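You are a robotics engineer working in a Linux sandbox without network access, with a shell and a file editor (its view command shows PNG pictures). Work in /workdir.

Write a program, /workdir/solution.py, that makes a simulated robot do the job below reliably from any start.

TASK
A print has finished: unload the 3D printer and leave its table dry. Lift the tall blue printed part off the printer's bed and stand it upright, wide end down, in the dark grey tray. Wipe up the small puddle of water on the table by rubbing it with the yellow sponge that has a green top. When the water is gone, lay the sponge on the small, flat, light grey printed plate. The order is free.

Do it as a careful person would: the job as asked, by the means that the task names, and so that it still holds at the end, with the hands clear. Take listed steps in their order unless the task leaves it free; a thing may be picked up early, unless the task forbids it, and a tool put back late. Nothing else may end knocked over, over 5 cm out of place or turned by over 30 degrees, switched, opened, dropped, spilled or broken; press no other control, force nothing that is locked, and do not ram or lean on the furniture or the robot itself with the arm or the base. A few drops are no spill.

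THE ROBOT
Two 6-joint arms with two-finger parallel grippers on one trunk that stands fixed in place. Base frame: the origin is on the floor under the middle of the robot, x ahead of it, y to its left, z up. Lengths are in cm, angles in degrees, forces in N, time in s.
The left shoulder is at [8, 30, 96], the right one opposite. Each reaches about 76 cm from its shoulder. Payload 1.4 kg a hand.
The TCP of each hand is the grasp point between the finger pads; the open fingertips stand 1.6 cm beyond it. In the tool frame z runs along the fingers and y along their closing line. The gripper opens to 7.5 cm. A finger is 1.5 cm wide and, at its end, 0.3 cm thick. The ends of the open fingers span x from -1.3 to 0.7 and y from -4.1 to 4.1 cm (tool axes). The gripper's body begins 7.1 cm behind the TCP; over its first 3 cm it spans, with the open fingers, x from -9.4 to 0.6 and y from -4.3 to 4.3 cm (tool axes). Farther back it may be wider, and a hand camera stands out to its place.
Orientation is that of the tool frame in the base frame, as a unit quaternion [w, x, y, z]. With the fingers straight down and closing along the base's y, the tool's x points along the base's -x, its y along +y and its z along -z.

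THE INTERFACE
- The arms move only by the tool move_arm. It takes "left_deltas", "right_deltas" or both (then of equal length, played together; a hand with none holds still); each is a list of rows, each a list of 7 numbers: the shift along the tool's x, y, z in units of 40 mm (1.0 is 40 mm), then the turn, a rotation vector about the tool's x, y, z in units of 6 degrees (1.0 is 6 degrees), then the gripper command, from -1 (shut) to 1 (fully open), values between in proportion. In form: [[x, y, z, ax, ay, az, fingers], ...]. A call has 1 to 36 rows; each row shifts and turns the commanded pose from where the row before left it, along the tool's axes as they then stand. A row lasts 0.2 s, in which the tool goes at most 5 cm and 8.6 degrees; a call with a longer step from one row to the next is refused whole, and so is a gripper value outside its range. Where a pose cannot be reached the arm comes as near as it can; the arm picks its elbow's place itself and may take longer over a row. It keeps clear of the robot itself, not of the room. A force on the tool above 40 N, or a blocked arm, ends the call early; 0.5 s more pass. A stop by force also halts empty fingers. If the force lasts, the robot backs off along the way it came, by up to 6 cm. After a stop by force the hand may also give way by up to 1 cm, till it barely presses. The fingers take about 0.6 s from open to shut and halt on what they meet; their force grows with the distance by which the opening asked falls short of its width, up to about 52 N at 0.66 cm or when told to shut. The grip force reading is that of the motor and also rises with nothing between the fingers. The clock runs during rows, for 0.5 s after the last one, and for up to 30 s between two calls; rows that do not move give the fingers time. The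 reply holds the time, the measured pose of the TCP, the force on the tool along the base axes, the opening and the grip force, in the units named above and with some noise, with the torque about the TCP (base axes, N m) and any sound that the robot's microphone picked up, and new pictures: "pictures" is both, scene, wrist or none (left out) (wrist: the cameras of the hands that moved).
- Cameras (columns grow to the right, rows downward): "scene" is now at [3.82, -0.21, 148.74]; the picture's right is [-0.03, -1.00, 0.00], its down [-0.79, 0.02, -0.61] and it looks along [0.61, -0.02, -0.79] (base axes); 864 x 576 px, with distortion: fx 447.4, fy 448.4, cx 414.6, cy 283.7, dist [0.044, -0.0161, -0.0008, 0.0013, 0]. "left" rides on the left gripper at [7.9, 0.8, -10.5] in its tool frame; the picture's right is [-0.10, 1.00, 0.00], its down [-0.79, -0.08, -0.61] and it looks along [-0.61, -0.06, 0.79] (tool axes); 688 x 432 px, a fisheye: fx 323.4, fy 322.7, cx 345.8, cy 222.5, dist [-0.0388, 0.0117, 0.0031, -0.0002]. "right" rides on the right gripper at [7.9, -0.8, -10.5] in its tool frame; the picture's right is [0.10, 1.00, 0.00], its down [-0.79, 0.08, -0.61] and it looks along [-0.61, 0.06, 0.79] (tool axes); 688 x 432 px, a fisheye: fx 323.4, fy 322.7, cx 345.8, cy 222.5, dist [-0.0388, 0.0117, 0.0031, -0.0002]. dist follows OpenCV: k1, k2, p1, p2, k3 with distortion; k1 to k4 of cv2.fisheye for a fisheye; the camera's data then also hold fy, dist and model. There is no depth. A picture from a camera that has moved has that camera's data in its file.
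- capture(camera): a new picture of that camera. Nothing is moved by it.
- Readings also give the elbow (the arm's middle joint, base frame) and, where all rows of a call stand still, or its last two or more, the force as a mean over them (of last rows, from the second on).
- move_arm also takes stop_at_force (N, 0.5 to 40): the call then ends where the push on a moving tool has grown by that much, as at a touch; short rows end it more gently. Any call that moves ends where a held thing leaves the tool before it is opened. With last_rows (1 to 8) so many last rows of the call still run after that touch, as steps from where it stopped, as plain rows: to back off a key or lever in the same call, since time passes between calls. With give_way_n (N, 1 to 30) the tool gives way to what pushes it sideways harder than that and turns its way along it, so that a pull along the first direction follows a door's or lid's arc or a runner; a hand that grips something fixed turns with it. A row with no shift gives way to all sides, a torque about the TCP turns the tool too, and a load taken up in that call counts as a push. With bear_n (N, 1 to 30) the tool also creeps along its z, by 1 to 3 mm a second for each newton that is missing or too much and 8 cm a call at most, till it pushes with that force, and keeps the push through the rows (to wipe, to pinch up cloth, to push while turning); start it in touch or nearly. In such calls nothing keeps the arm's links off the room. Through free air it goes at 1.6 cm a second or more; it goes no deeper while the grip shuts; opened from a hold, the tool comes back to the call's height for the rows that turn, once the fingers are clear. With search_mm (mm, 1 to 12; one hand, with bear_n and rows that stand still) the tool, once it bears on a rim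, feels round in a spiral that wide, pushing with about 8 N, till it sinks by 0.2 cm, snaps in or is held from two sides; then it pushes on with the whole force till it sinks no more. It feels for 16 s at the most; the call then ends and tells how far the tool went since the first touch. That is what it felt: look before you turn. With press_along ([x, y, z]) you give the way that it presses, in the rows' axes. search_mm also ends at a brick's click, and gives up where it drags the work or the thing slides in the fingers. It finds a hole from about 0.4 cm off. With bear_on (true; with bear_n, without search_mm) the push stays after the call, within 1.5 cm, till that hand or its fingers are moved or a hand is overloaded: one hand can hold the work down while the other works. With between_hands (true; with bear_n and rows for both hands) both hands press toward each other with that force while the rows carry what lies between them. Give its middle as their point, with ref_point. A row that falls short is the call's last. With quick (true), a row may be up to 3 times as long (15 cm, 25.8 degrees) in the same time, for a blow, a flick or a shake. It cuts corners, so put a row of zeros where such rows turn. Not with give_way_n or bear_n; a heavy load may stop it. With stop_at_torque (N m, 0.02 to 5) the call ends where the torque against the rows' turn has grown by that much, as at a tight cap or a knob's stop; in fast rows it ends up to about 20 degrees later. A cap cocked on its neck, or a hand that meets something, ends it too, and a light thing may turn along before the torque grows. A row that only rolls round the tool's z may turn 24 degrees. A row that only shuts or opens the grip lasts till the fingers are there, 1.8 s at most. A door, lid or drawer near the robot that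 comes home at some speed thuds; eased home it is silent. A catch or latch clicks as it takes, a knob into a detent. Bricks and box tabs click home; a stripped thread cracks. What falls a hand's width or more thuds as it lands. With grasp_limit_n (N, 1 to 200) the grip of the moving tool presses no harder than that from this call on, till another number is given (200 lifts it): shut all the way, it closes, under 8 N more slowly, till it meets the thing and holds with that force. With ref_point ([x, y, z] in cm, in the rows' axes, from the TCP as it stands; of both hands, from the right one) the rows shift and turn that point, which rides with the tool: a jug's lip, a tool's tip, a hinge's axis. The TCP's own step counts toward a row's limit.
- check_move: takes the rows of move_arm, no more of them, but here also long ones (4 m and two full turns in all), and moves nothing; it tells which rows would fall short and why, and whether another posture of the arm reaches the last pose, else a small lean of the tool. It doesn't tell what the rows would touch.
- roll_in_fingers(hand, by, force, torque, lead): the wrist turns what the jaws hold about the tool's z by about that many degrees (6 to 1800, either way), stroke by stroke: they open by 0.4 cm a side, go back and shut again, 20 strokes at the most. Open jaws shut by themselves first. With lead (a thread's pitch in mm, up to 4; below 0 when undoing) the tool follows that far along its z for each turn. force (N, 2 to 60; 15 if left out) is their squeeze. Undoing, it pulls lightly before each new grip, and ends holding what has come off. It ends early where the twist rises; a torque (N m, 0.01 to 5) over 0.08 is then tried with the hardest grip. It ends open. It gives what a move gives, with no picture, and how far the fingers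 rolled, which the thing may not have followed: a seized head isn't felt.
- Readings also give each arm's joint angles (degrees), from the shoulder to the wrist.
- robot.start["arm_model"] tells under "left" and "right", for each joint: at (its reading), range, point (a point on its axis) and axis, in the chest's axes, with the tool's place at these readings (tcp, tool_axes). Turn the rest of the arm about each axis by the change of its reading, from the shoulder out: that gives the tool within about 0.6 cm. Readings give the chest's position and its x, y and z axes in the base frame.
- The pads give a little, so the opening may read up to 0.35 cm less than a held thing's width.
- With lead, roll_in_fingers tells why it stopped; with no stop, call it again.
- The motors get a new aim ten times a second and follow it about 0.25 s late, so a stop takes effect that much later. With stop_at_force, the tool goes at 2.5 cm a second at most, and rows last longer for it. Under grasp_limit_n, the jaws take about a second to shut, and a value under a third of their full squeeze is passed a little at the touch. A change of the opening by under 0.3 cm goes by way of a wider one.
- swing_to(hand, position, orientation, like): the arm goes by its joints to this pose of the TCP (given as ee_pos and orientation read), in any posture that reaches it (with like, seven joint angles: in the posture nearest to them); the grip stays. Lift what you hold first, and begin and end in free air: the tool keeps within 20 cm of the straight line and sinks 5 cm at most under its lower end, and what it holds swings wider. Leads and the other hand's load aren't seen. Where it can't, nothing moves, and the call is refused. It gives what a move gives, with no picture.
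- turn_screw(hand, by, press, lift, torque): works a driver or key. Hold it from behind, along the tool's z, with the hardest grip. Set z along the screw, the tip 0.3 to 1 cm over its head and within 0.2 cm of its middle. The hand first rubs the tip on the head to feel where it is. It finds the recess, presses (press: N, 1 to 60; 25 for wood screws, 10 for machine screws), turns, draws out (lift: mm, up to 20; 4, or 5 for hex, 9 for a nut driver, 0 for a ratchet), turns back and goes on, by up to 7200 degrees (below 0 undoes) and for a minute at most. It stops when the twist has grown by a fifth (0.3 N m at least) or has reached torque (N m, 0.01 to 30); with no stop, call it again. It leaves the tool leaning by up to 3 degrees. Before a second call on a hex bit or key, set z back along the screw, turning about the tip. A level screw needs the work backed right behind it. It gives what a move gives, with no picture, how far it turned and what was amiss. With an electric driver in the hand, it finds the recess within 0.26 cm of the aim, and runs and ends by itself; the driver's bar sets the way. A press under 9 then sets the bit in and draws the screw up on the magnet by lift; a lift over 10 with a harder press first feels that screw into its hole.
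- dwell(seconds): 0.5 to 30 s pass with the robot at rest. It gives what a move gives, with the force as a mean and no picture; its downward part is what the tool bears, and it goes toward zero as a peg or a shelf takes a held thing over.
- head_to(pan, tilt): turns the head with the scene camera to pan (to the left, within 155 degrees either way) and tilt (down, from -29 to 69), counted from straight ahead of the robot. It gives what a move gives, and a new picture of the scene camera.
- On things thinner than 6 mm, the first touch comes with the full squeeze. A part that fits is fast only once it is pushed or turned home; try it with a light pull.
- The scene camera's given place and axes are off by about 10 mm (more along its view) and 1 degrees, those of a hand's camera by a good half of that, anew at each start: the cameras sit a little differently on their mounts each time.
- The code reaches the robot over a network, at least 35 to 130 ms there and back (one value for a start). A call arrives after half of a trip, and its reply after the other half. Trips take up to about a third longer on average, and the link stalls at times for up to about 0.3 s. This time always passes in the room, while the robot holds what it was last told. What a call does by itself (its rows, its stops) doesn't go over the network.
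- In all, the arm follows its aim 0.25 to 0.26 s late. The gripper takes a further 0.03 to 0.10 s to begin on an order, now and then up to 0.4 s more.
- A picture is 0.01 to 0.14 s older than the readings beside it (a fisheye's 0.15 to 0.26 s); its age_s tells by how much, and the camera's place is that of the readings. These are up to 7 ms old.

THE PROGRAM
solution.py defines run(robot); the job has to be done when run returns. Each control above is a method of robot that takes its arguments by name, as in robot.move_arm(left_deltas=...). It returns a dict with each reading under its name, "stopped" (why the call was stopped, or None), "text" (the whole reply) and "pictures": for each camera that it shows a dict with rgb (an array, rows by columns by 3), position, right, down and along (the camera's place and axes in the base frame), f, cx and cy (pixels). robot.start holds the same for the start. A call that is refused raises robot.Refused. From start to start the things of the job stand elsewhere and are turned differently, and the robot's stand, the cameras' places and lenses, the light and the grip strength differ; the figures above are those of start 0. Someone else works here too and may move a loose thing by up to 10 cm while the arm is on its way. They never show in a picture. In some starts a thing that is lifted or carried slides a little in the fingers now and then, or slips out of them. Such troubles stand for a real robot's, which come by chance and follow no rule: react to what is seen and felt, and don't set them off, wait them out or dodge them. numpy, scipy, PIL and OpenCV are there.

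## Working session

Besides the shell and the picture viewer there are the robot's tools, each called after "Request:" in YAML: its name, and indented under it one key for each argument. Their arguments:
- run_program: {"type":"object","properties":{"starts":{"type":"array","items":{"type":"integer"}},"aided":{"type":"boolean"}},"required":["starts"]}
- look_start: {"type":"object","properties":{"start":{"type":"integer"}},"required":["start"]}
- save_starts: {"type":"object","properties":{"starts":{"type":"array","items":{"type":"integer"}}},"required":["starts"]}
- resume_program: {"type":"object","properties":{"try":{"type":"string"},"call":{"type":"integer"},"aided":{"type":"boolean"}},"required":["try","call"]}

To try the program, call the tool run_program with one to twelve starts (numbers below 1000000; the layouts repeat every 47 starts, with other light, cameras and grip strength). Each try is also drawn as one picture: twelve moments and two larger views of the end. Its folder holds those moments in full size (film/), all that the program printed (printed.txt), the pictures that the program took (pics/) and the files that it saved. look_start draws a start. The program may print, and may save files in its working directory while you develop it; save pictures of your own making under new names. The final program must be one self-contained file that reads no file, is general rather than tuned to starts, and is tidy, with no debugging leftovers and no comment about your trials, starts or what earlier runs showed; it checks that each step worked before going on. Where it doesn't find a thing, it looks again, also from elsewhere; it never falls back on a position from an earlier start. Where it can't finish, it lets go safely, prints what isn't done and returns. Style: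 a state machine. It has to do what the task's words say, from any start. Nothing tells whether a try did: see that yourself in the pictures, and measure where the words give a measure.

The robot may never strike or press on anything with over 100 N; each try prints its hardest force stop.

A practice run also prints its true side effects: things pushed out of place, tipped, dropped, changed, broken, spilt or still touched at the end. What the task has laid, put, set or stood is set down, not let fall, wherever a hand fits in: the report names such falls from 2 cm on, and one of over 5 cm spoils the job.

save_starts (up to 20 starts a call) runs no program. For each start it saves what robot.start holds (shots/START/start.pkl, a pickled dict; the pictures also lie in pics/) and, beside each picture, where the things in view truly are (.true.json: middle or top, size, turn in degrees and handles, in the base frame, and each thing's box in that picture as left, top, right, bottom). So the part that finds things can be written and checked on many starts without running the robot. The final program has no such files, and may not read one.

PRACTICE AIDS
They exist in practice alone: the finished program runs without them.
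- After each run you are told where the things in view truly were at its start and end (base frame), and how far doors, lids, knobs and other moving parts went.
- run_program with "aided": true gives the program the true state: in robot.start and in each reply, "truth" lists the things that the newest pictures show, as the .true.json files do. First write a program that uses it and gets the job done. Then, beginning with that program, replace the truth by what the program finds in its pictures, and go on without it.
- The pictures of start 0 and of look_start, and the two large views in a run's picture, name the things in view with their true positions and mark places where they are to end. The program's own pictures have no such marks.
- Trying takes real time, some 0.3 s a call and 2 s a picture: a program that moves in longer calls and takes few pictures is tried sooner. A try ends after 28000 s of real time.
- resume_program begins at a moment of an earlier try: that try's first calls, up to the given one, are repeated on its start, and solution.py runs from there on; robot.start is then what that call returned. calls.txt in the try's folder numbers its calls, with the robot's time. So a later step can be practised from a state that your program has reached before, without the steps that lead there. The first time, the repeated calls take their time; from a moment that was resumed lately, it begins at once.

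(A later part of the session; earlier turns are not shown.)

View /workdir/dev/z.jpg

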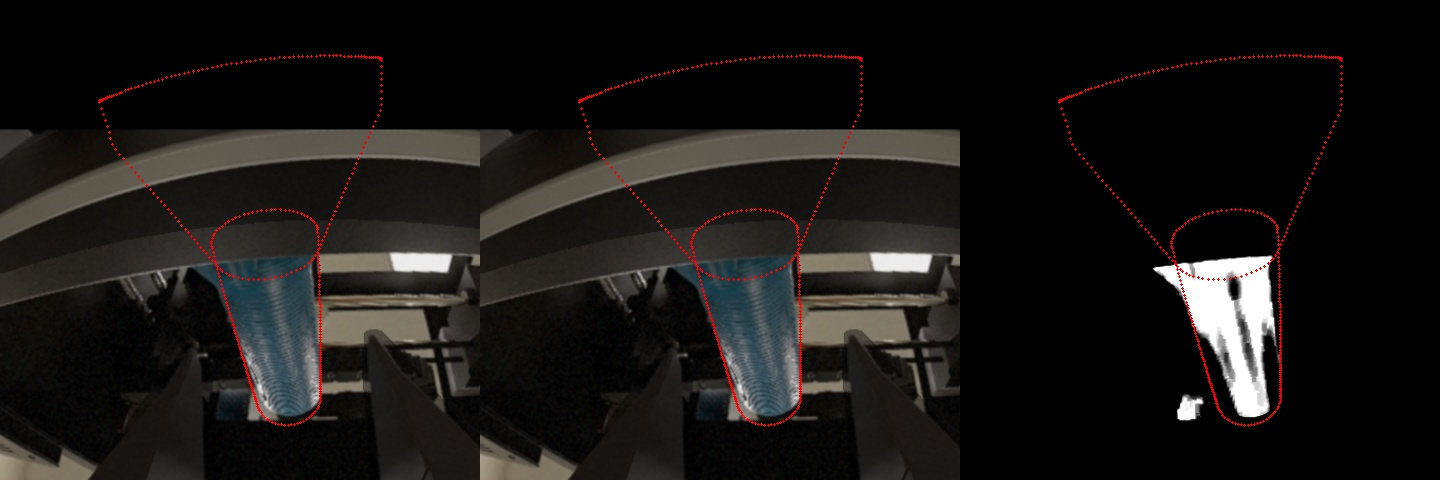

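```bash
cd /workdir/dev; ls; wc -l p1_vision.py p2_robot.py p3_job.py; cat p1_vision.py
```

```text
a1.py
a2.py
a3.py
a4.py
build.sh
cam.py
e1.py
e2.py
e3.py
ed.py
harness.py
kin.py
lg.py
lib0.py
m0.jpg
m1.jpg
m2.jpg
m3.jpg
mont.py
ov.py
p1_vision.py
p2_robot.py
p3_job.py
reach.py
sol.py
summ.py
t1.py
t10.py
t11.py
t2.py
t3.py
t4.py
t5.py
t6.py
t7.py
t8.py
t9.py
v1
z.jpg
z.py
z1.jpg
  547 p1_vision.py
  213 p2_robot.py
  473 p3_job.py
 1233 total
"""Unload the 3D printer and wipe its table dry.

The left hand stands the blue part in the tray. The right hand wipes up the water with the sponge
and lays the sponge on the grey plate. The head camera finds the things, the hand cameras measure
them from close by, and a state machine chooses each next step from what is seen and felt.
Lengths are in cm and angles in degrees, in the base frame unless said otherwise.
"""
from collections import Counter
from dataclasses import dataclass
from enum import Enum, auto
from itertools import product

import cv2
import numpy as np
from scipy.optimize import least_squares
from scipy.spatial.transform import Rotation

UP = np.array([0.0, 0.0, 1.0])

# The workplace
TABLE_Z = 90.0
TABLE_TINT = np.array([1.0, 0.94, 0.87])
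BED_Z = TABLE_Z + 8.9
WORK_AREA = (24.0, 88.0, -68.0, 58.0)   # x from, x to, y from, y to
FREE_TABLE_END = 79.0                   # x beyond which machines stand
CELL = 0.25                             # grid of the views from above
TRAY_FLOOR = 0.4
STEM_RADIUS = 1.55
PART_MIDDLE = 5.3                       # height of the middle of the part's outline

# The robot; points are in tool axes
UPPER_ARM, FOREARM, WRIST_LINK = 26.4, 25.2, 7.4
WRIST = np.array([-4.4, 0.0, -16.6])
FINGERTIP = np.array([0.7, 3.9, 1.6])   # of the open hand
HAND_CAMERA = np.array([7.9, 0.0, -11.0])
HAND_CAMERA_RADIUS = 1.9
FULL_OPENING = 7.5
ROW_TIME, ROW_SHIFT, ROW_TURN, ROWS_PER_CALL = 0.2, 4.0, 6.0, 36
HEAD_ANGLES = ((0, 47), (-22, 52), (22, 42), (0, 62))

# The job
FAST, STEADY, SLOW = 16.0, 9.0, 4.0     # cm/s
HOVER, SINK_STEP = 6.0, 0.6             # a load is set down from this height, in such steps
TRAVEL_Z = TABLE_Z + 13.0
PART_GRIP_HEIGHT = 11.2
FOOT_CREEP = 0.8                        # how far the foot slides on as the tray takes its weight
SPONGE_GRIP_HEIGHT = 2.2
SPONGE_HOLD_WIDTH = 2.4                 # a sponge that is squeezed flatter than this is about to slip out
PART_GRIP_FORCE, SPONGE_GRIP_FORCE = 200, 12
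PUDDLE_AREA, DROP_AREA = 9.0, 0.8       # least wet areas in cm2, before and after wiping
WIPE_RADIUS = 11.0
ATTEMPTS, SETBACKS = 6, 20              # tries at one step, and failed steps in all


class StepFailed(Exception):
    """A step did not have the result that it should have."""


# ---------------------------------------------------------------- geometry

def unit(v):
    return v / np.linalg.norm(v, axis=-1, keepdims=True)


def turn(rotvec):
    return Rotation.from_rotvec(np.asarray(rotvec, float), degrees=True).as_matrix()


def rotvec(matrix):
    return Rotation.from_matrix(matrix).as_rotvec(degrees=True)


def bearing(v):
    return float(np.degrees(np.arctan2(v[1], v[0])))


def towards(heading):
    return turn(UP * heading)[:, 0]


def wrap(angle, period=360.0):
    return (angle + period / 2) % period - period / 2


def flat_distance(a, b):
    return float(np.hypot(a[0] - b[0], a[1] - b[1]))


def at_height(point, z):
    return np.array([point[0], point[1], z])


def swing(a, b):
    """The least rotation that takes the direction a to b."""
    return Rotation.align_vectors([b], [a])[0].as_matrix()


def tool_axes(heading, lean):
    """Fingers down at lean 0 and level at lean 90, closing level, the camera on the lower side."""
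    return turn(UP * heading) @ turn([0, -lean, 0]) @ np.diag([-1.0, 1.0, -1.0])


@dataclass(frozen=True, eq=False)
class Pose:
    """A tool's pose, or a thing's with its origin in the middle of its underside."""
    at: np.ndarray
    axes: np.ndarray

    @staticmethod
    def upright(at, yaw=0.0):
        return Pose(np.asarray(at, float), turn(UP * yaw))

    @property
    def yaw(self):
        return bearing(self.axes[:, 0])

    @property
    def tilt(self):
        return float(np.degrees(np.arccos(np.clip(self.axes[2, 2], -1, 1))))

    def place(self, points):
        return np.asarray(points) @ self.axes.T + self.at

    def local(self, points):
        return (np.asarray(points) - self.at) @ self.axes

    def shifted(self, by):
        return Pose(self.at + by, self.axes)

    def inverse(self):
        return Pose(-self.at @ self.axes, self.axes.T)

    def __matmul__(self, other):
        return Pose(self.place(other.at), self.axes @ other.axes)

    @staticmethod
    def step(values):
        """From a shift and a rotation vector."""
        return Pose(np.asarray(values[:3], float), turn(values[3:]))


NO_STEP = Pose.step(np.zeros(6))


# ---------------------------------------------------------------- the things' shapes and colours

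def ring(length, width, corner, z):
    """Points round a rectangle with round corners; a circle when the corners take up all of it."""
    angle = np.radians(np.arange(5, 360, 10))
    c, s = np.cos(angle), np.sin(angle)
    return np.column_stack([np.sign(c) * (length / 2 - corner) + corner * c,
                            np.sign(s) * (width / 2 - corner) + corner * s, np.full(len(c), z)])


def slab(length, width, height, corner):
    return np.vstack([ring(length, width, corner, z) for z in (0, height)])


def lathe(*profile):
    return np.vstack([ring(2 * r, 2 * r, r, z) for r, z in profile])


def ramp(value, low, high):
    return np.clip((value - low) / (high - low), 0, 1).astype(np.float32)


def part_colour(view):
    r, g, b = cv2.split(view.balanced)
    blue = ramp((np.minimum(b, 1.35 * g) - r - 2) / (b + r + 8), 0.07, 0.21) * ramp((b + 4) / (g + 4), 0.85, 1.0)
    return cv2.morphologyEx(blue, cv2.MORPH_CLOSE, np.ones((7, 3) if view.fisheye else (1, 1)))


def green_colour(view):
    r, g, b = cv2.split(view.tone)
    return ramp(g - np.maximum(r, b), 0.03, 0.11 if view.fisheye else 0.2)


def sponge_colour(view):
    r, g, b = cv2.split(view.tone)
    return np.maximum(ramp(np.minimum(r, g) - b, 0.15, 0.55) * ramp(g - r, -0.4, -0.25), green_colour(view))


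def tray_colour(view):
    return ramp(view.blueness, 0.0, 0.1) * ramp(-view.lightness, 0.3, 0.6) * ramp(view.lightness, -2.4, -1.9)


def plate_colour(view):
    return ramp(view.blueness, 0.02, 0.09) * ramp(view.lightness, -0.55, -0.2)


@dataclass(frozen=True, eq=False)
class Shape:
    name: str
    size: tuple     # length, width, height
    pieces: tuple   # the corners of the convex pieces that have its colour
    colour: object  # view -> how well each pixel matches, 0 to 1

    def edges(self, spacing=0.7):
        """Points along the upper edges of the box round it."""
        length, width, height = self.size
        corners = np.array([[-1, -1], [1, -1], [1, 1], [-1, 1], [-1, -1]]) * [length / 2, width / 2]
        sides = [np.linspace(a, b, int(np.linalg.norm(b - a) / spacing) + 2) for a, b in zip(corners, corners[1:])]
        return np.insert(np.vstack(sides), 2, height, axis=1)


PART = Shape("blue part", (6.3, 6.3, 13.8),
             (lathe((3.15, 0), (3.15, 1.2), (STEM_RADIUS, 5.5)), lathe((STEM_RADIUS, 5.0), (STEM_RADIUS, 13.8))),
             part_colour)
FOOT = Shape("foot of the blue part", (6.3, 6.3, 1.2), PART.pieces[:1], part_colour)
SPONGE = Shape("sponge", (9.0, 6.0, 3.2), (slab(9.0, 6.0, 3.2, 0.8),), sponge_colour)
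TRAY = Shape("tray", (20.0, 13.0, 2.8), (slab(20.0, 13.0, 2.8, 1.2),), tray_colour)
PLATE = Shape("plate", (11.0, 7.5, 1.4), (ring(11.0, 7.5, 0.2, 1.4),), plate_colour)
BED_EDGE = slab(2.0, 12.0, 4.0, 0.1) + [-5.0, 0.0, -2.7]    # with its clip, as it lies from the part on the bed


# ---------------------------------------------------------------- pictures

class View:
    """A picture with its camera model, and its colours as logarithms of their ratio to the table's."""

    def __init__(self, picture, correction=NO_STEP):
        self.rgb = cv2.GaussianBlur(np.asarray(picture["rgb"], np.float32), (0, 0), 0.7)
        axes = Rotation.from_matrix(np.column_stack([picture[k] for k in ("right", "down", "along")]))
        self.given = Pose(np.asarray(picture["position"], float), axes.as_matrix())
        self.pose = self.given @ correction
        self.focal = np.array([picture["f"], picture.get("fy", picture["f"])])
        self.centre = np.array([picture["cx"], picture["cy"]])
        self.dist = np.asarray(picture.get("dist", np.zeros(5)), float)
        self.fisheye = picture.get("model") == "fisheye"
        rows, columns = np.indices(self.rgb.shape[:2])
        radius = np.hypot(columns - self.centre[0], rows - self.centre[1]) / self.focal[0]
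        self.clear = ((radius < 1.0) | (not self.fisheye)).astype(np.uint8)
        points = grid((36, 66, -45, 45), TABLE_Z, 1.0)
        table = self.sample(self.rgb, points)[self.sample(self.clear, points) > 0]
        sees_table = len(table) > 100
        white = light_colour(table if sees_table else self.rgb[self.clear > 0])
        self.balanced = self.rgb * np.float32(TABLE_TINT * white[0] / white if sees_table else 1)
        self.tone = np.log((self.rgb + 4) / (white + 4)).astype(np.float32)
        self.lightness = self.tone.mean(axis=2)
        self.blueness = self.tone[..., 2] - self.tone[..., 0]

    def bend(self, angle):
        return np.polyval(np.r_[self.dist[3::-1], 1.0], angle ** 2)

    def project(self, points):
        local = self.pose.local(points)
        xy, z = local[..., :2], local[..., 2:]
        if self.fisheye:
            r = np.linalg.norm(xy, axis=-1, keepdims=True) + 1e-9
            angle = np.minimum(np.arctan2(r, z), 1.5)
            return xy / r * angle * self.bend(angle) * self.focal + self.centre
        k1, k2, p1, p2, k3 = self.dist
        xy = xy / np.maximum(z, 1e-3)
        r2 = np.minimum((xy ** 2).sum(axis=-1, keepdims=True), 2.5)
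        skew = 2 * xy.prod(axis=-1, keepdims=True) * [p1, p2] + (r2 + 2 * xy ** 2) * [p2, p1]
        return (xy * np.polyval([k3, k2, k1, 1], r2) + skew) * self.focal + self.centre

    def ray(self, pixel):
        xy = (np.asarray(pixel, float) - self.centre) / self.focal
        if self.fisheye:
            angle = r = np.linalg.norm(xy) + 1e-9
            for _ in range(8):
                angle = r / self.bend(angle)
            return self.pose.axes @ np.r_[xy / r * np.sin(angle), np.cos(angle)]
        xy = cv2.undistortPoints(xy.reshape(1, 1, 2), np.eye(3), self.dist).ravel()
        return self.pose.axes @ unit(np.r_[xy, 1.0])

    def on_level(self, pixel, z):
        ray = self.ray(pixel)
        return self.pose.at + ray * (z - self.pose.at[2]) / min(ray[2], -1e-3)

    def sample(self, image, points):
        return pick(image, self.project(points))

    def outline(self, pieces, pose, spacing=0.4):
        """For each piece: points along its outline as seen from here, and the way on from each."""
        outlines = []
        for piece in pieces:
            rays = pose.place(piece) - self.pose.at
            facing = rays @ swing(UP, unit(unit(rays).mean(axis=0)))
            hull = cv2.convexHull((1000 * facing[:, :2] / facing[:, 2:]).astype(np.float32), returnPoints=False)
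            corners = piece[np.r_[hull.ravel(), hull[0]]]
            way = np.r_[0, np.cumsum(np.linalg.norm(np.diff(corners, axis=0), axis=1))]
            steps = np.arange(0, way[-1] - 0.05, spacing)
            outlines.append([np.column_stack([np.interp(steps + ahead, way, c) for c in corners.T])
                             for ahead in (0, 0.05)])
        return outlines

    def silhouette(self, pieces, pose):
        mask = np.zeros_like(self.clear)
        for points, _ in self.outline(pieces, pose, 0.2):
            cv2.fillPoly(mask, [np.round(self.project(pose.place(points))).astype(np.int32)], 1)
        return mask

    def hide(self, mask, margin):
        self.clear[grow(mask, margin) > 0] = 0

    def hide_balls(self, balls):
        for middle, radius in balls:
            depth = self.pose.local(middle)[2]
            pixel = self.project(middle)
            if depth > 2 * radius and np.abs(pixel).max() < 3000:
                size = self.focal[0] * radius * np.linalg.norm(middle - self.pose.at) / depth ** 2
                cv2.circle(self.clear, tuple(int(v) for v in pixel), int(size), 0, -1)


def light_colour(colours):
    light = colours.sum(axis=1)
    return np.median(colours[light >= 0.7 * np.percentile(light, 80)], axis=0) + 1e-3


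def pick(image, pixels):
    pixels = np.clip(pixels, -1e4, 1e4).astype(np.float32)
    return cv2.remap(image, pixels[..., 0], pixels[..., 1], cv2.INTER_LINEAR)


def grow(mask, pixels):
    return cv2.dilate(mask, cv2.getStructuringElement(cv2.MORPH_ELLIPSE, (2 * pixels + 1,) * 2))


def opened(mask, size):
    return cv2.morphologyEx(mask.astype(np.uint8), cv2.MORPH_OPEN, np.ones((size, size)))


def closed(mask, size):
    return cv2.morphologyEx(mask.astype(np.uint8), cv2.MORPH_CLOSE, np.ones((size, size)))


def within(area, point):
    return area[0] < point[0] < area[1] and area[2] < point[1] < area[3]


def grid(area, z, cell=CELL):
    x, y = np.meshgrid(np.arange(area[0], area[1], cell), np.arange(area[2], area[3], cell), indexing="ij")
    return np.stack([x, y, np.full_like(x, z)], axis=-1)


def patches(mask, least):
    """The connected patches of a mask that have at least so many cells, the largest first."""
    _, labels, stats, _ = cv2.connectedComponentsWithStats(mask.astype(np.uint8))
    areas = stats[1:, cv2.CC_STAT_AREA]
    return [labels == k + 1 for k in np.argsort(-areas)[:12] if areas[k] >= least]


# ---------------------------------------------------------------- finding things

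def edge_offsets(view, colour, pixels, outward, search):
    """How far outward of each pixel the colour ends, and whether it clearly does so there."""
    steps = np.arange(-search - 5, search + 6)
    lines = pixels[:, None] + outward[:, None] * steps[:, None]
    drop = cv2.filter2D(pick(colour, lines), -1, np.array([[1, 2, 2, 0, -2, -2, -1]], np.float32) / 5)
    drop *= cv2.erode(pick(view.clear, lines), np.ones((1, 7), np.uint8))
    each = np.arange(len(pixels))
    rough = 5 + np.argmax((drop * np.exp(-0.5 * (steps / (1.5 * search)) ** 2))[:, 5:-5], axis=1)
    slope = np.linalg.norm(np.gradient(pick(view.rgb, lines), axis=1), axis=2)
    near = np.abs(np.arange(len(steps)) - rough[:, None]) <= 3
    sharp = np.argmax(slope * near, axis=1)
    before, peak, after = (slope[each, sharp + k] for k in (-1, 0, 1))
    between = np.clip(0.5 * (after - before) / np.maximum(2 * peak - before - after, 1e-6), -0.5, 0.5)
    return steps[sharp] + between, drop[each, rough] > 0.3


def fit_outline(view, shape, colour, guess, slack, reach, frame=None):
    """Moves a shape from a guessed pose till its outline lies on the edges of its colour.

    slack: how far the guess may be off along and about the axes of the frame, which are the base's
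    through the shape's middle unless given; reach: how far in pixels.
    """
    slack = np.maximum(slack, 1e-3)
    frame = frame or Pose.upright(guess.place([0, 0, shape.size[2] / 2]))
    held = frame.inverse() @ guess

    def posed(x):
        return frame @ Pose.step(x * slack) @ held

    def misfit(x):
        gaps = ((view.project(posed(x).place(points)) - targets) * outward).sum(axis=1)
        soft = max(1.0, search / 4)
        return np.r_[0.8 * np.sign(gaps) * soft * np.sqrt(np.log1p((gaps / soft) ** 2)), x]

    x = np.zeros(6)
    for search in (reach, reach, reach * 2 // 3, reach // 3 + 1, 3, 3):
        pose = posed(x)
        points, onward = (np.vstack(v) for v in zip(*view.outline(shape.pieces, pose)))
        pixels = view.project(pose.place(points))
        outward = unit(view.project(pose.place(onward)) - pixels + 1e-9)[:, ::-1] * [1, -1]
        offsets, use = edge_offsets(view, colour, pixels, outward, search)
        use &= pick(view.silhouette(shape.pieces, pose), (pixels + 3 * outward)[None])[0] == 0
        if use.sum() < 12:
            return None
        points, outward, targets = points[use], outward[use], (pixels + outward * offsets[:, None])[use]
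        x = least_squares(misfit, x, method="lm", max_nfev=80).x
    return posed(x)


def agreement(view, shape, colour, pose):
    """How much more of the colour lies in the shape than round it, and the share of it in sight."""
    inside = view.silhouette(shape.pieces, pose)
    margin = max(3, int(0.15 * np.sqrt(inside.sum())))
    around = (grow(inside, margin) > inside) & (view.clear > 0)
    seen = (inside > 0) & (view.clear > 0)
    if min(seen.sum(), around.sum()) < 20:
        return 0.0, 0.0
    return float(colour[seen].mean() - colour[around].mean()), float(seen.sum() / inside.sum())


def best_fit(view, shape, colour, guesses, slack, reach, frame=None, least=0.55):
    """The pose that agrees best with the picture, from any of the guesses; None if none agrees."""
    best, best_score = None, least
    for guess in guesses:
        pose = fit_outline(view, shape, colour, guess, np.asarray(slack, float), reach, frame)
        if pose is not None:
            score, share = agreement(view, shape, colour, pose)
            if score > best_score and share > 0.3:
                best, best_score = pose, score
    return best


def snapped(view, shape, colour, pose, radius):
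    """The pose shifted on its level, by about that radius at most, to where it covers most of the colour."""
    middle = pose.place([0, 0, shape.size[2] / 2])
    inside = view.silhouette(shape.pieces, pose)
    left, top, width, height = cv2.boundingRect(inside)
    if not width:
        return pose
    cover = cv2.filter2D((2 * colour - 1) * view.clear, -1, inside[top:top + height, left:left + width],
                         anchor=(0, 0), borderType=cv2.BORDER_CONSTANT)
    shifts = np.stack(np.indices(cover.shape)[::-1], axis=-1) - [left, top]
    near = np.linalg.norm(shifts, axis=-1) < radius * view.focal[0] / np.linalg.norm(middle - view.pose.at)
    return pose.shifted(view.on_level(view.project(middle) + shifts[near][cover[near].argmax()], middle[2]) - middle)


def find_flat(view, shape, expected=None):
    """The pose of the tray, the plate or the sponge in the head camera's picture."""
    length, width, height = shape.size
    colour = shape.colour(view)
    points = grid(WORK_AREA, TABLE_Z + (height if shape is PLATE else height / 2))
    mask = ((view.sample(colour * view.clear, points)) > 0.5).astype(np.uint8)
    mask = opened(closed(mask, 3), 7)
    green = view.sample(green_colour(view), points)
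    guesses = [expected] if expected else []
    for patch in patches(mask, 0.45 * length * width / CELL ** 2):
        if patch.sum() * CELL ** 2 > 2.6 * length * width or (shape is SPONGE and green[patch].mean() < 0.08):
            continue
        middle, sides, yaw = cv2.minAreaRect(points[patch][:, :2].astype(np.float32))
        if sides[1] > sides[0]:
            yaw += 90
        guesses += [Pose.upright([*middle, TABLE_Z], yaw + extra) for extra in (0, 90)]
    return best_fit(view, shape, colour, guesses, (3, 3, 0, 0, 0, 20), 7)


def measure_flat(view, shape, expected):
    """The pose of the plate or the sponge in a hand camera's picture."""
    colour = shape.colour(view)
    guesses = [expected] + [snapped(view, shape, colour, expected, radius) for radius in (3, 10)]
    seen = best_fit(view, shape, colour, guesses, (3, 3, 1.2, 4, 4, 12), 24, least=0.78)
    return Pose.upright(seen.at, seen.yaw) if seen and seen.tilt < 12 else None


def find_foot(view, expected):
    """The pose of the part's foot in the head camera's picture, while the hand hides the stem."""
    colour = FOOT.colour(view)
    guess = snapped(view, FOOT, colour, expected, 5)
    view.hide_balls([(guess.place([0, 0, 7]), 4.0)])
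    return best_fit(view, FOOT, colour, [guess], (3, 3, 0, 0, 0, 0), 6, least=0.63)


def on_bed(part):
    return part.at[2] > BED_Z - 4.5


def find_part(view):
    """The pose of the blue part in the head camera's picture; beyond the free table it stands on the bed."""
    colour = PART.colour(view)
    guesses = []
    for patch in patches(closed((colour > 0.5) * view.clear, 3), 200):
        middle = np.argwhere(patch)[:, ::-1].mean(axis=0)
        base = BED_Z if view.on_level(middle, TABLE_Z + PART_MIDDLE)[0] > FREE_TABLE_END else TABLE_Z
        guesses.append(Pose.upright(at_height(view.on_level(middle, base + PART_MIDDLE), base)))
    guesses = [guess for guess in guesses if within(WORK_AREA, guess.at)]
    return best_fit(view, PART, colour, guesses, (3, 3, 0, 0, 0, 0), 6)


def measure_part(view, expected):
    """The pose of the standing part in a hand camera's picture, which shows it upside down."""
    if on_bed(expected):
        view.hide(view.silhouette([BED_EDGE], expected), 3)
    colour = PART.colour(view)
    top = expected.place([0, 0, PART.size[2]])
    distance = np.linalg.norm(top - view.pose.at)
    guesses = [expected]
    for patch in patches(opened(colour > 0.5, 7), 1500)[:2]:
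        rows, columns = np.nonzero(patch)
        end = [columns[rows > rows.max() - 15].mean(), rows.max() - 0.5 * view.focal[0] * STEM_RADIUS / distance]
        guesses.append(expected.shifted(view.pose.at + distance * view.ray(end) - top))
    return best_fit(view, PART, colour, guesses, (3, 3, 3, 5, 5, 0), 24)


def camera_correction(view, tool, lightness):
    """How far a hand camera sits from its given place, as the open fingertips show."""
    dark = opened(lightness < -0.6, 2)
    tips = tool.place([FINGERTIP, FINGERTIP * [1, -1, 1]])
    found = []
    for column, row in view.project(tips).astype(int):
        top, left = row - 60, column - 50
        fingers = [p for p in patches(dark[top:row + 70, left:column + 50], 200) if p[-1].any()]
        if not fingers or fingers[0][0].any():
            return None
        rows, columns = np.nonzero(fingers[0])
        found.append([left + columns[rows <= rows.min() + 2].mean() - 0.5, top + rows.min() - 1.0])
    fit = least_squares(lambda shift: (view.project(tips - view.pose.axes @ shift) - found).ravel(), np.zeros(3))
    return Pose(fit.x, np.eye(3)) if np.abs(fit.fun).max() < 3 and np.linalg.norm(fit.x) < 2.5 else None


class TableMap:
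    """The table from above, as the head camera sees it: where it is free, and where it looks wet."""

    def __init__(self, view, things):
        self.points = grid(WORK_AREA, TABLE_Z)
        self.seen = view.sample(view.clear, self.points) > 0
        light, blue = view.sample(view.lightness, self.points), view.sample(view.blueness, self.points)
        plain = self.seen & (np.abs(light) < 0.45) & (np.abs(blue) < 0.12)

        def excess(values):
            values = cv2.GaussianBlur(values, (0, 0), 1.3)
            coded = np.where(plain, np.clip(128 + 250 * values, 0, 255), 128).astype(np.uint8)
            return values - (cv2.medianBlur(coded, 49) - 128.0) / 250

        light, blue = excess(light), excess(blue)
        taken = opened(~plain | (light < -0.22) | (blue < -0.04) | (blue > 0.09), 2)
        for shape, pose in things.items():
            taken |= view.sample(view.silhouette(shape.pieces, pose), self.points)
        free = (patches(grow(taken, 5) == 0, 1) or [np.zeros_like(plain)])[0]
        self.room = cv2.distanceTransform(grow(free.astype(np.uint8), 5), cv2.DIST_L2, 5) * CELL
        self.wetness = np.minimum(-light / 0.08, blue / 0.035) * free

    def at(self, image, points):
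        cells = (np.asarray(points)[..., :2] - self.points[0, 0, :2]) / CELL
        return pick(image.astype(np.float32), cells.reshape(1, -1, 2)[..., ::-1])[0]

    def water(self, least, near=None):
        """The points of the largest wet patch of at least that area, if there is one."""
        wet = self.wetness > 0.45
        if near is not None:
            wet &= np.linalg.norm(self.points - near, axis=-1) < WIPE_RADIUS
        found = patches(opened(closed(wet, 5), 3), least / CELL ** 2)
        return self.points[found[0]] if found else None
```

```bash
cd /workdir/dev; cat p2_robot.py
```

```text
# ---------------------------------------------------------------- the robot

class Arm:
    """Moves are made from the measured pose, because the soft joints rest a little off their aim."""

    def __init__(self, robot, side):
        self.robot, self.side = robot, side
        self.outward = 1 if side == "left" else -1
        self.root = np.array([6.0, 30.0 * self.outward, 96.0])
        self.opening = FULL_OPENING
        self.camera_correction = NO_STEP
        self.height_error = 0.0     # how much too high the readings are, as found at the last grip
        self.lean_error = 0.0       # and how much too level
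        self.read(robot.start)

    def read(self, reply):
        w, x, y, z = reply[f"{self.side}_orientation"]
        self.pose = Pose(np.array(reply[f"{self.side}_ee_pos"], float), Rotation.from_quat([x, y, z, w]).as_matrix())
        self.width = reply[f"{self.side}_width"]
        self.elbow = np.array(reply[f"{self.side}_elbow"], float)

    @property
    def heading(self):
        return bearing(self.pose.axes[:, 1]) - 90

    @property
    def holding(self):
        return self.opening == 0 and self.width > 1.2

    def heading_to(self, point):
        return bearing(point - self.root)

    def links(self, pose):
        """The way out along the arm's plane, the shoulder, the forearm's end and the wrist."""
        wrist = pose.place(WRIST)
        out = towards(self.heading_to(wrist))
        link = unit(out * (pose.axes[:, 2] @ out) + UP * pose.axes[2, 2])
        return out, self.root + 2 * out, wrist - WRIST_LINK * link, wrist

    def leeway(self, pose):
        """How far a pose lies inside the arm's limits, with five degrees of a joint counted as 1 cm."""
        out, shoulder, end, wrist = self.links(pose)
        span = np.linalg.norm(end - shoulder)
        rise, link_rise = (bearing([v @ out, v[2]]) for v in (end - shoulder, wrist - end))
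        droop = np.degrees(np.arccos(np.clip((FOREARM ** 2 + span ** 2 - UPPER_ARM ** 2) / (2 * FOREARM * span), -1, 1)))
        bend = wrap(rise - droop - link_rise)
        roll = np.degrees(np.arccos(np.clip(pose.axes[:, 0] @ np.cross(np.cross(UP, out), unit(wrist - end)), -1, 1)))
        return min(UPPER_ARM + FOREARM - span, span - 14, (bend + 74) / 5, (101 - bend) / 5, (110 - roll) / 5)

    def hand_balls(self, pose):
        """Balls that cover the hand from the wrist to the roots of the fingers."""
        _, _, end, wrist = self.links(pose)
        palm = pose.place([[-4.4, y, -10.0] for y in (-4.5, 0.0, 4.5)])
        middles = [*palm, (palm[1] + wrist) / 2, wrist, (wrist + end) / 2, end]
        return [(middle, 5.0) for middle in middles] + [(pose.place(HAND_CAMERA), 3.0)]

    def balls(self):
        _, shoulder, end, _ = self.links(self.pose)
        middles = [*np.linspace(end, self.elbow, 9), *np.linspace(self.elbow, shoulder, 9)]
        return self.hand_balls(self.pose) + [(middle, 5.0) for middle in middles]

    def freedom(self, pose, part):
        """The leeway at a pose, or the hand's distance from the tall part where that is less."""
        if not part:
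            return self.leeway(pose)
        stem = part.place(np.linspace(0, PART.size[2], 8)[:, None] * UP)
        gaps = [np.linalg.norm(stem - middle, axis=1).min() - radius for middle, radius in self.hand_balls(pose)]
        return min(self.leeway(pose), min(gaps) - STEM_RADIUS)

    def stand_off(self, pose, way):
        """The pose shifted by the whole way, or by as much of it as is in reach."""
        poses = [pose.shifted(share * way) for share in (1.0, 0.85, 0.7, 0.55)]
        return next((p for p in poses if self.leeway(p) > 0.3), poses[-1])

    def fingers(self):
        """The two fingers as convex pieces in tool axes."""
        return [np.array([[x, side * (self.width / 2 + y), z]
                          for back, thickness, z in ((-1.3, 0.35, 1.6), (-9.4, 2.7, -7.0))
                          for x in (back, 0.7) for y in (0, thickness)]) for side in (-1, 1)]

    def play(self, steps, **options):
        grip = 2 * self.opening / FULL_OPENING - 1
        rows = [[*map(float, step[:3] / ROW_SHIFT), *map(float, step[3:] / ROW_TURN), grip] for step in steps]
        for first in range(0, len(rows), ROWS_PER_CALL):
            reply = self.robot.move_arm(**{f"{self.side}_deltas": rows[first:first + ROWS_PER_CALL]}, **options)
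            self.read(reply)
            if reply["stopped"]:
                raise StepFailed(f"the {self.side} arm stopped: {reply['stopped']}")
        return reply

    def move(self, *poses, speed=FAST):
        steps = []
        for here, there in zip((self.pose, *poses), poses):
            shift, spin = there.at - here.at, rotvec(here.axes.T @ there.axes)
            count = int(max(np.linalg.norm(shift), np.linalg.norm(spin) / 2.2) / (speed * ROW_TIME)) + 1
            steps += [np.r_[shift @ here.axes @ turn(spin * k / count), spin] / count for k in range(count)]
        self.play(steps)

    def shift(self, *ways, speed=STEADY):
        self.move(*(self.pose.shifted(by) for by in np.cumsum(ways, axis=0)), speed=speed)

    def error(self, pose):
        """How far the tool is from a pose, with six degrees counted as 1 cm."""
        return max(np.linalg.norm(pose.at - self.pose.at), np.linalg.norm(rotvec(pose.axes.T @ self.pose.axes)) / 6)

    def reach(self, pose, speed=STEADY, tolerance=0.35):
        """Moves to a pose and takes out what the joints' sag leaves."""
        self.move(pose, speed=speed)
        for _ in range(3):
            if self.error(pose) < tolerance:
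                break
            self.move(pose, speed=SLOW)
        if self.error(pose) > tolerance + 1.5:
            raise StepFailed(f"the {self.side} hand did not get to its place")

    def rise_to(self, z):
        if self.pose.at[2] < z - 1:
            self.shift(UP * (z - self.pose.at[2]))

    def go_aside(self, x, y, heading, lean):
        """To a place at travelling height on the arm's own side."""
        place = Pose(np.array([x, y * self.outward, TRAVEL_Z]), tool_axes(heading * self.outward, lean))
        if np.linalg.norm(place.at - self.pose.at) > 4:
            self.rise_to(TRAVEL_Z - 1)
            self.move(place)

    def withdraw(self):
        """Draws the open fingers back from a thing; a level hand rises first, to lift its camera."""
        ahead = towards(self.heading)
        if self.pose.axes[2, 2] < -0.6:
            self.shift(-7 * self.pose.axes[:, 2])
        else:
            rise = 3 * UP if self.pose.at[2] < BED_Z + 7 else 0 * UP
            self.shift(rise - 3 * ahead, rise - 8 * ahead)
            self.go_aside(34, 33, 0, 40)

    def touch_down(self, goal):
        """Sinks in short steps till the hand stays behind them; returns how far above the goal that is.

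        A longer first step takes up the joints' friction, which would feel like a touch.
        """
        self.reach(goal.shifted(HOVER * UP), SLOW, 0.6)
        self.shift(-HOVER / 2 * UP, speed=SLOW)
        heights = [self.pose.at[2]]
        while len(heights) < 20 and heights[-1] > goal.at[2] - 3.0:
            self.shift(-SINK_STEP * UP, speed=SLOW)
            heights.append(self.pose.at[2])
            lags = [steps * SINK_STEP - (heights[-1 - steps] - heights[-1]) for steps in range(min(len(heights), 5))]
            if max(lags) > (0.75 if heights[-1] < goal.at[2] + 1.2 else 1.3):
                return heights[-1] - goal.at[2]
        raise StepFailed(f"the {self.side} hand felt nothing to set its load on")

    def shut(self, force):
        self.opening = 0
        self.play(np.zeros((8, 6)), grasp_limit_n=force)

    def open(self, opening=FULL_OPENING):
        self.opening = min(opening, FULL_OPENING)
        self.play(np.zeros((4, 6)))

    def let_go(self):
        """Opens by stages, so that the thing settles between the fingers."""
        self.open(self.width + 1.0)
        self.open()

    def look(self):
        view = View(self.play(np.zeros((1, 6)), pictures="wrist")["pictures"][self.side], self.camera_correction)
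        view.hide(view.silhouette([np.vstack(self.fingers())] if self.holding else self.fingers(), self.pose), 5)
        return view

    def calibrate(self):
        """Finds the hand camera's true place from the fingertips, seen against the light table."""
        lightness = -np.inf
        for count, (x, y) in enumerate(((30, 30), (29, 40), (33, 22), (36, 36), (30, 48))):
            self.go_aside(x, y, 0, 12)
            view = self.look()
            lightness = np.maximum(lightness, view.lightness)
            correction = camera_correction(view, self.pose, lightness) if count else None
            if correction:
                self.camera_correction = correction
                return


class Head:
    """The head camera. Its given pose is corrected by things that a hand has measured as well."""

    def __init__(self, robot, arms):
        self.robot, self.arms = robot, arms
        self.sightings = {}
        self.correction = NO_STEP

    def look(self, angles=HEAD_ANGLES[0]):
        reply = self.robot.head_to(pan=angles[0], tilt=angles[1])
        return View(reply["pictures"]["scene"], self.correction)

    def hide_arms(self, view):
        for arm in self.arms:
            view.hide_balls(arm.balls())
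            view.hide(view.silhouette(arm.fingers(), arm.pose), 6)

    def learn(self, shape, view, seen, measured):
        """Turns and shifts the camera so that what it has seen lies where the hand has measured it."""
        middle = [0, 0, shape.size[2] / 2]
        self.sightings[shape] = unit(view.pose.local(seen.place(middle))), view.given.local(measured.place(middle))

        def misfit(x):
            gaps = [np.cross(ray, Pose.step(x).local(point)) / 0.4 for ray, point in self.sightings.values()]
            return np.r_[np.ravel(gaps), x / [0.8, 0.8, 1.2, 0.8, 0.8, 0.8]]

        self.correction = Pose.step(least_squares(misfit, np.zeros(6)).x)
        view.pose = view.given @ self.correction
```

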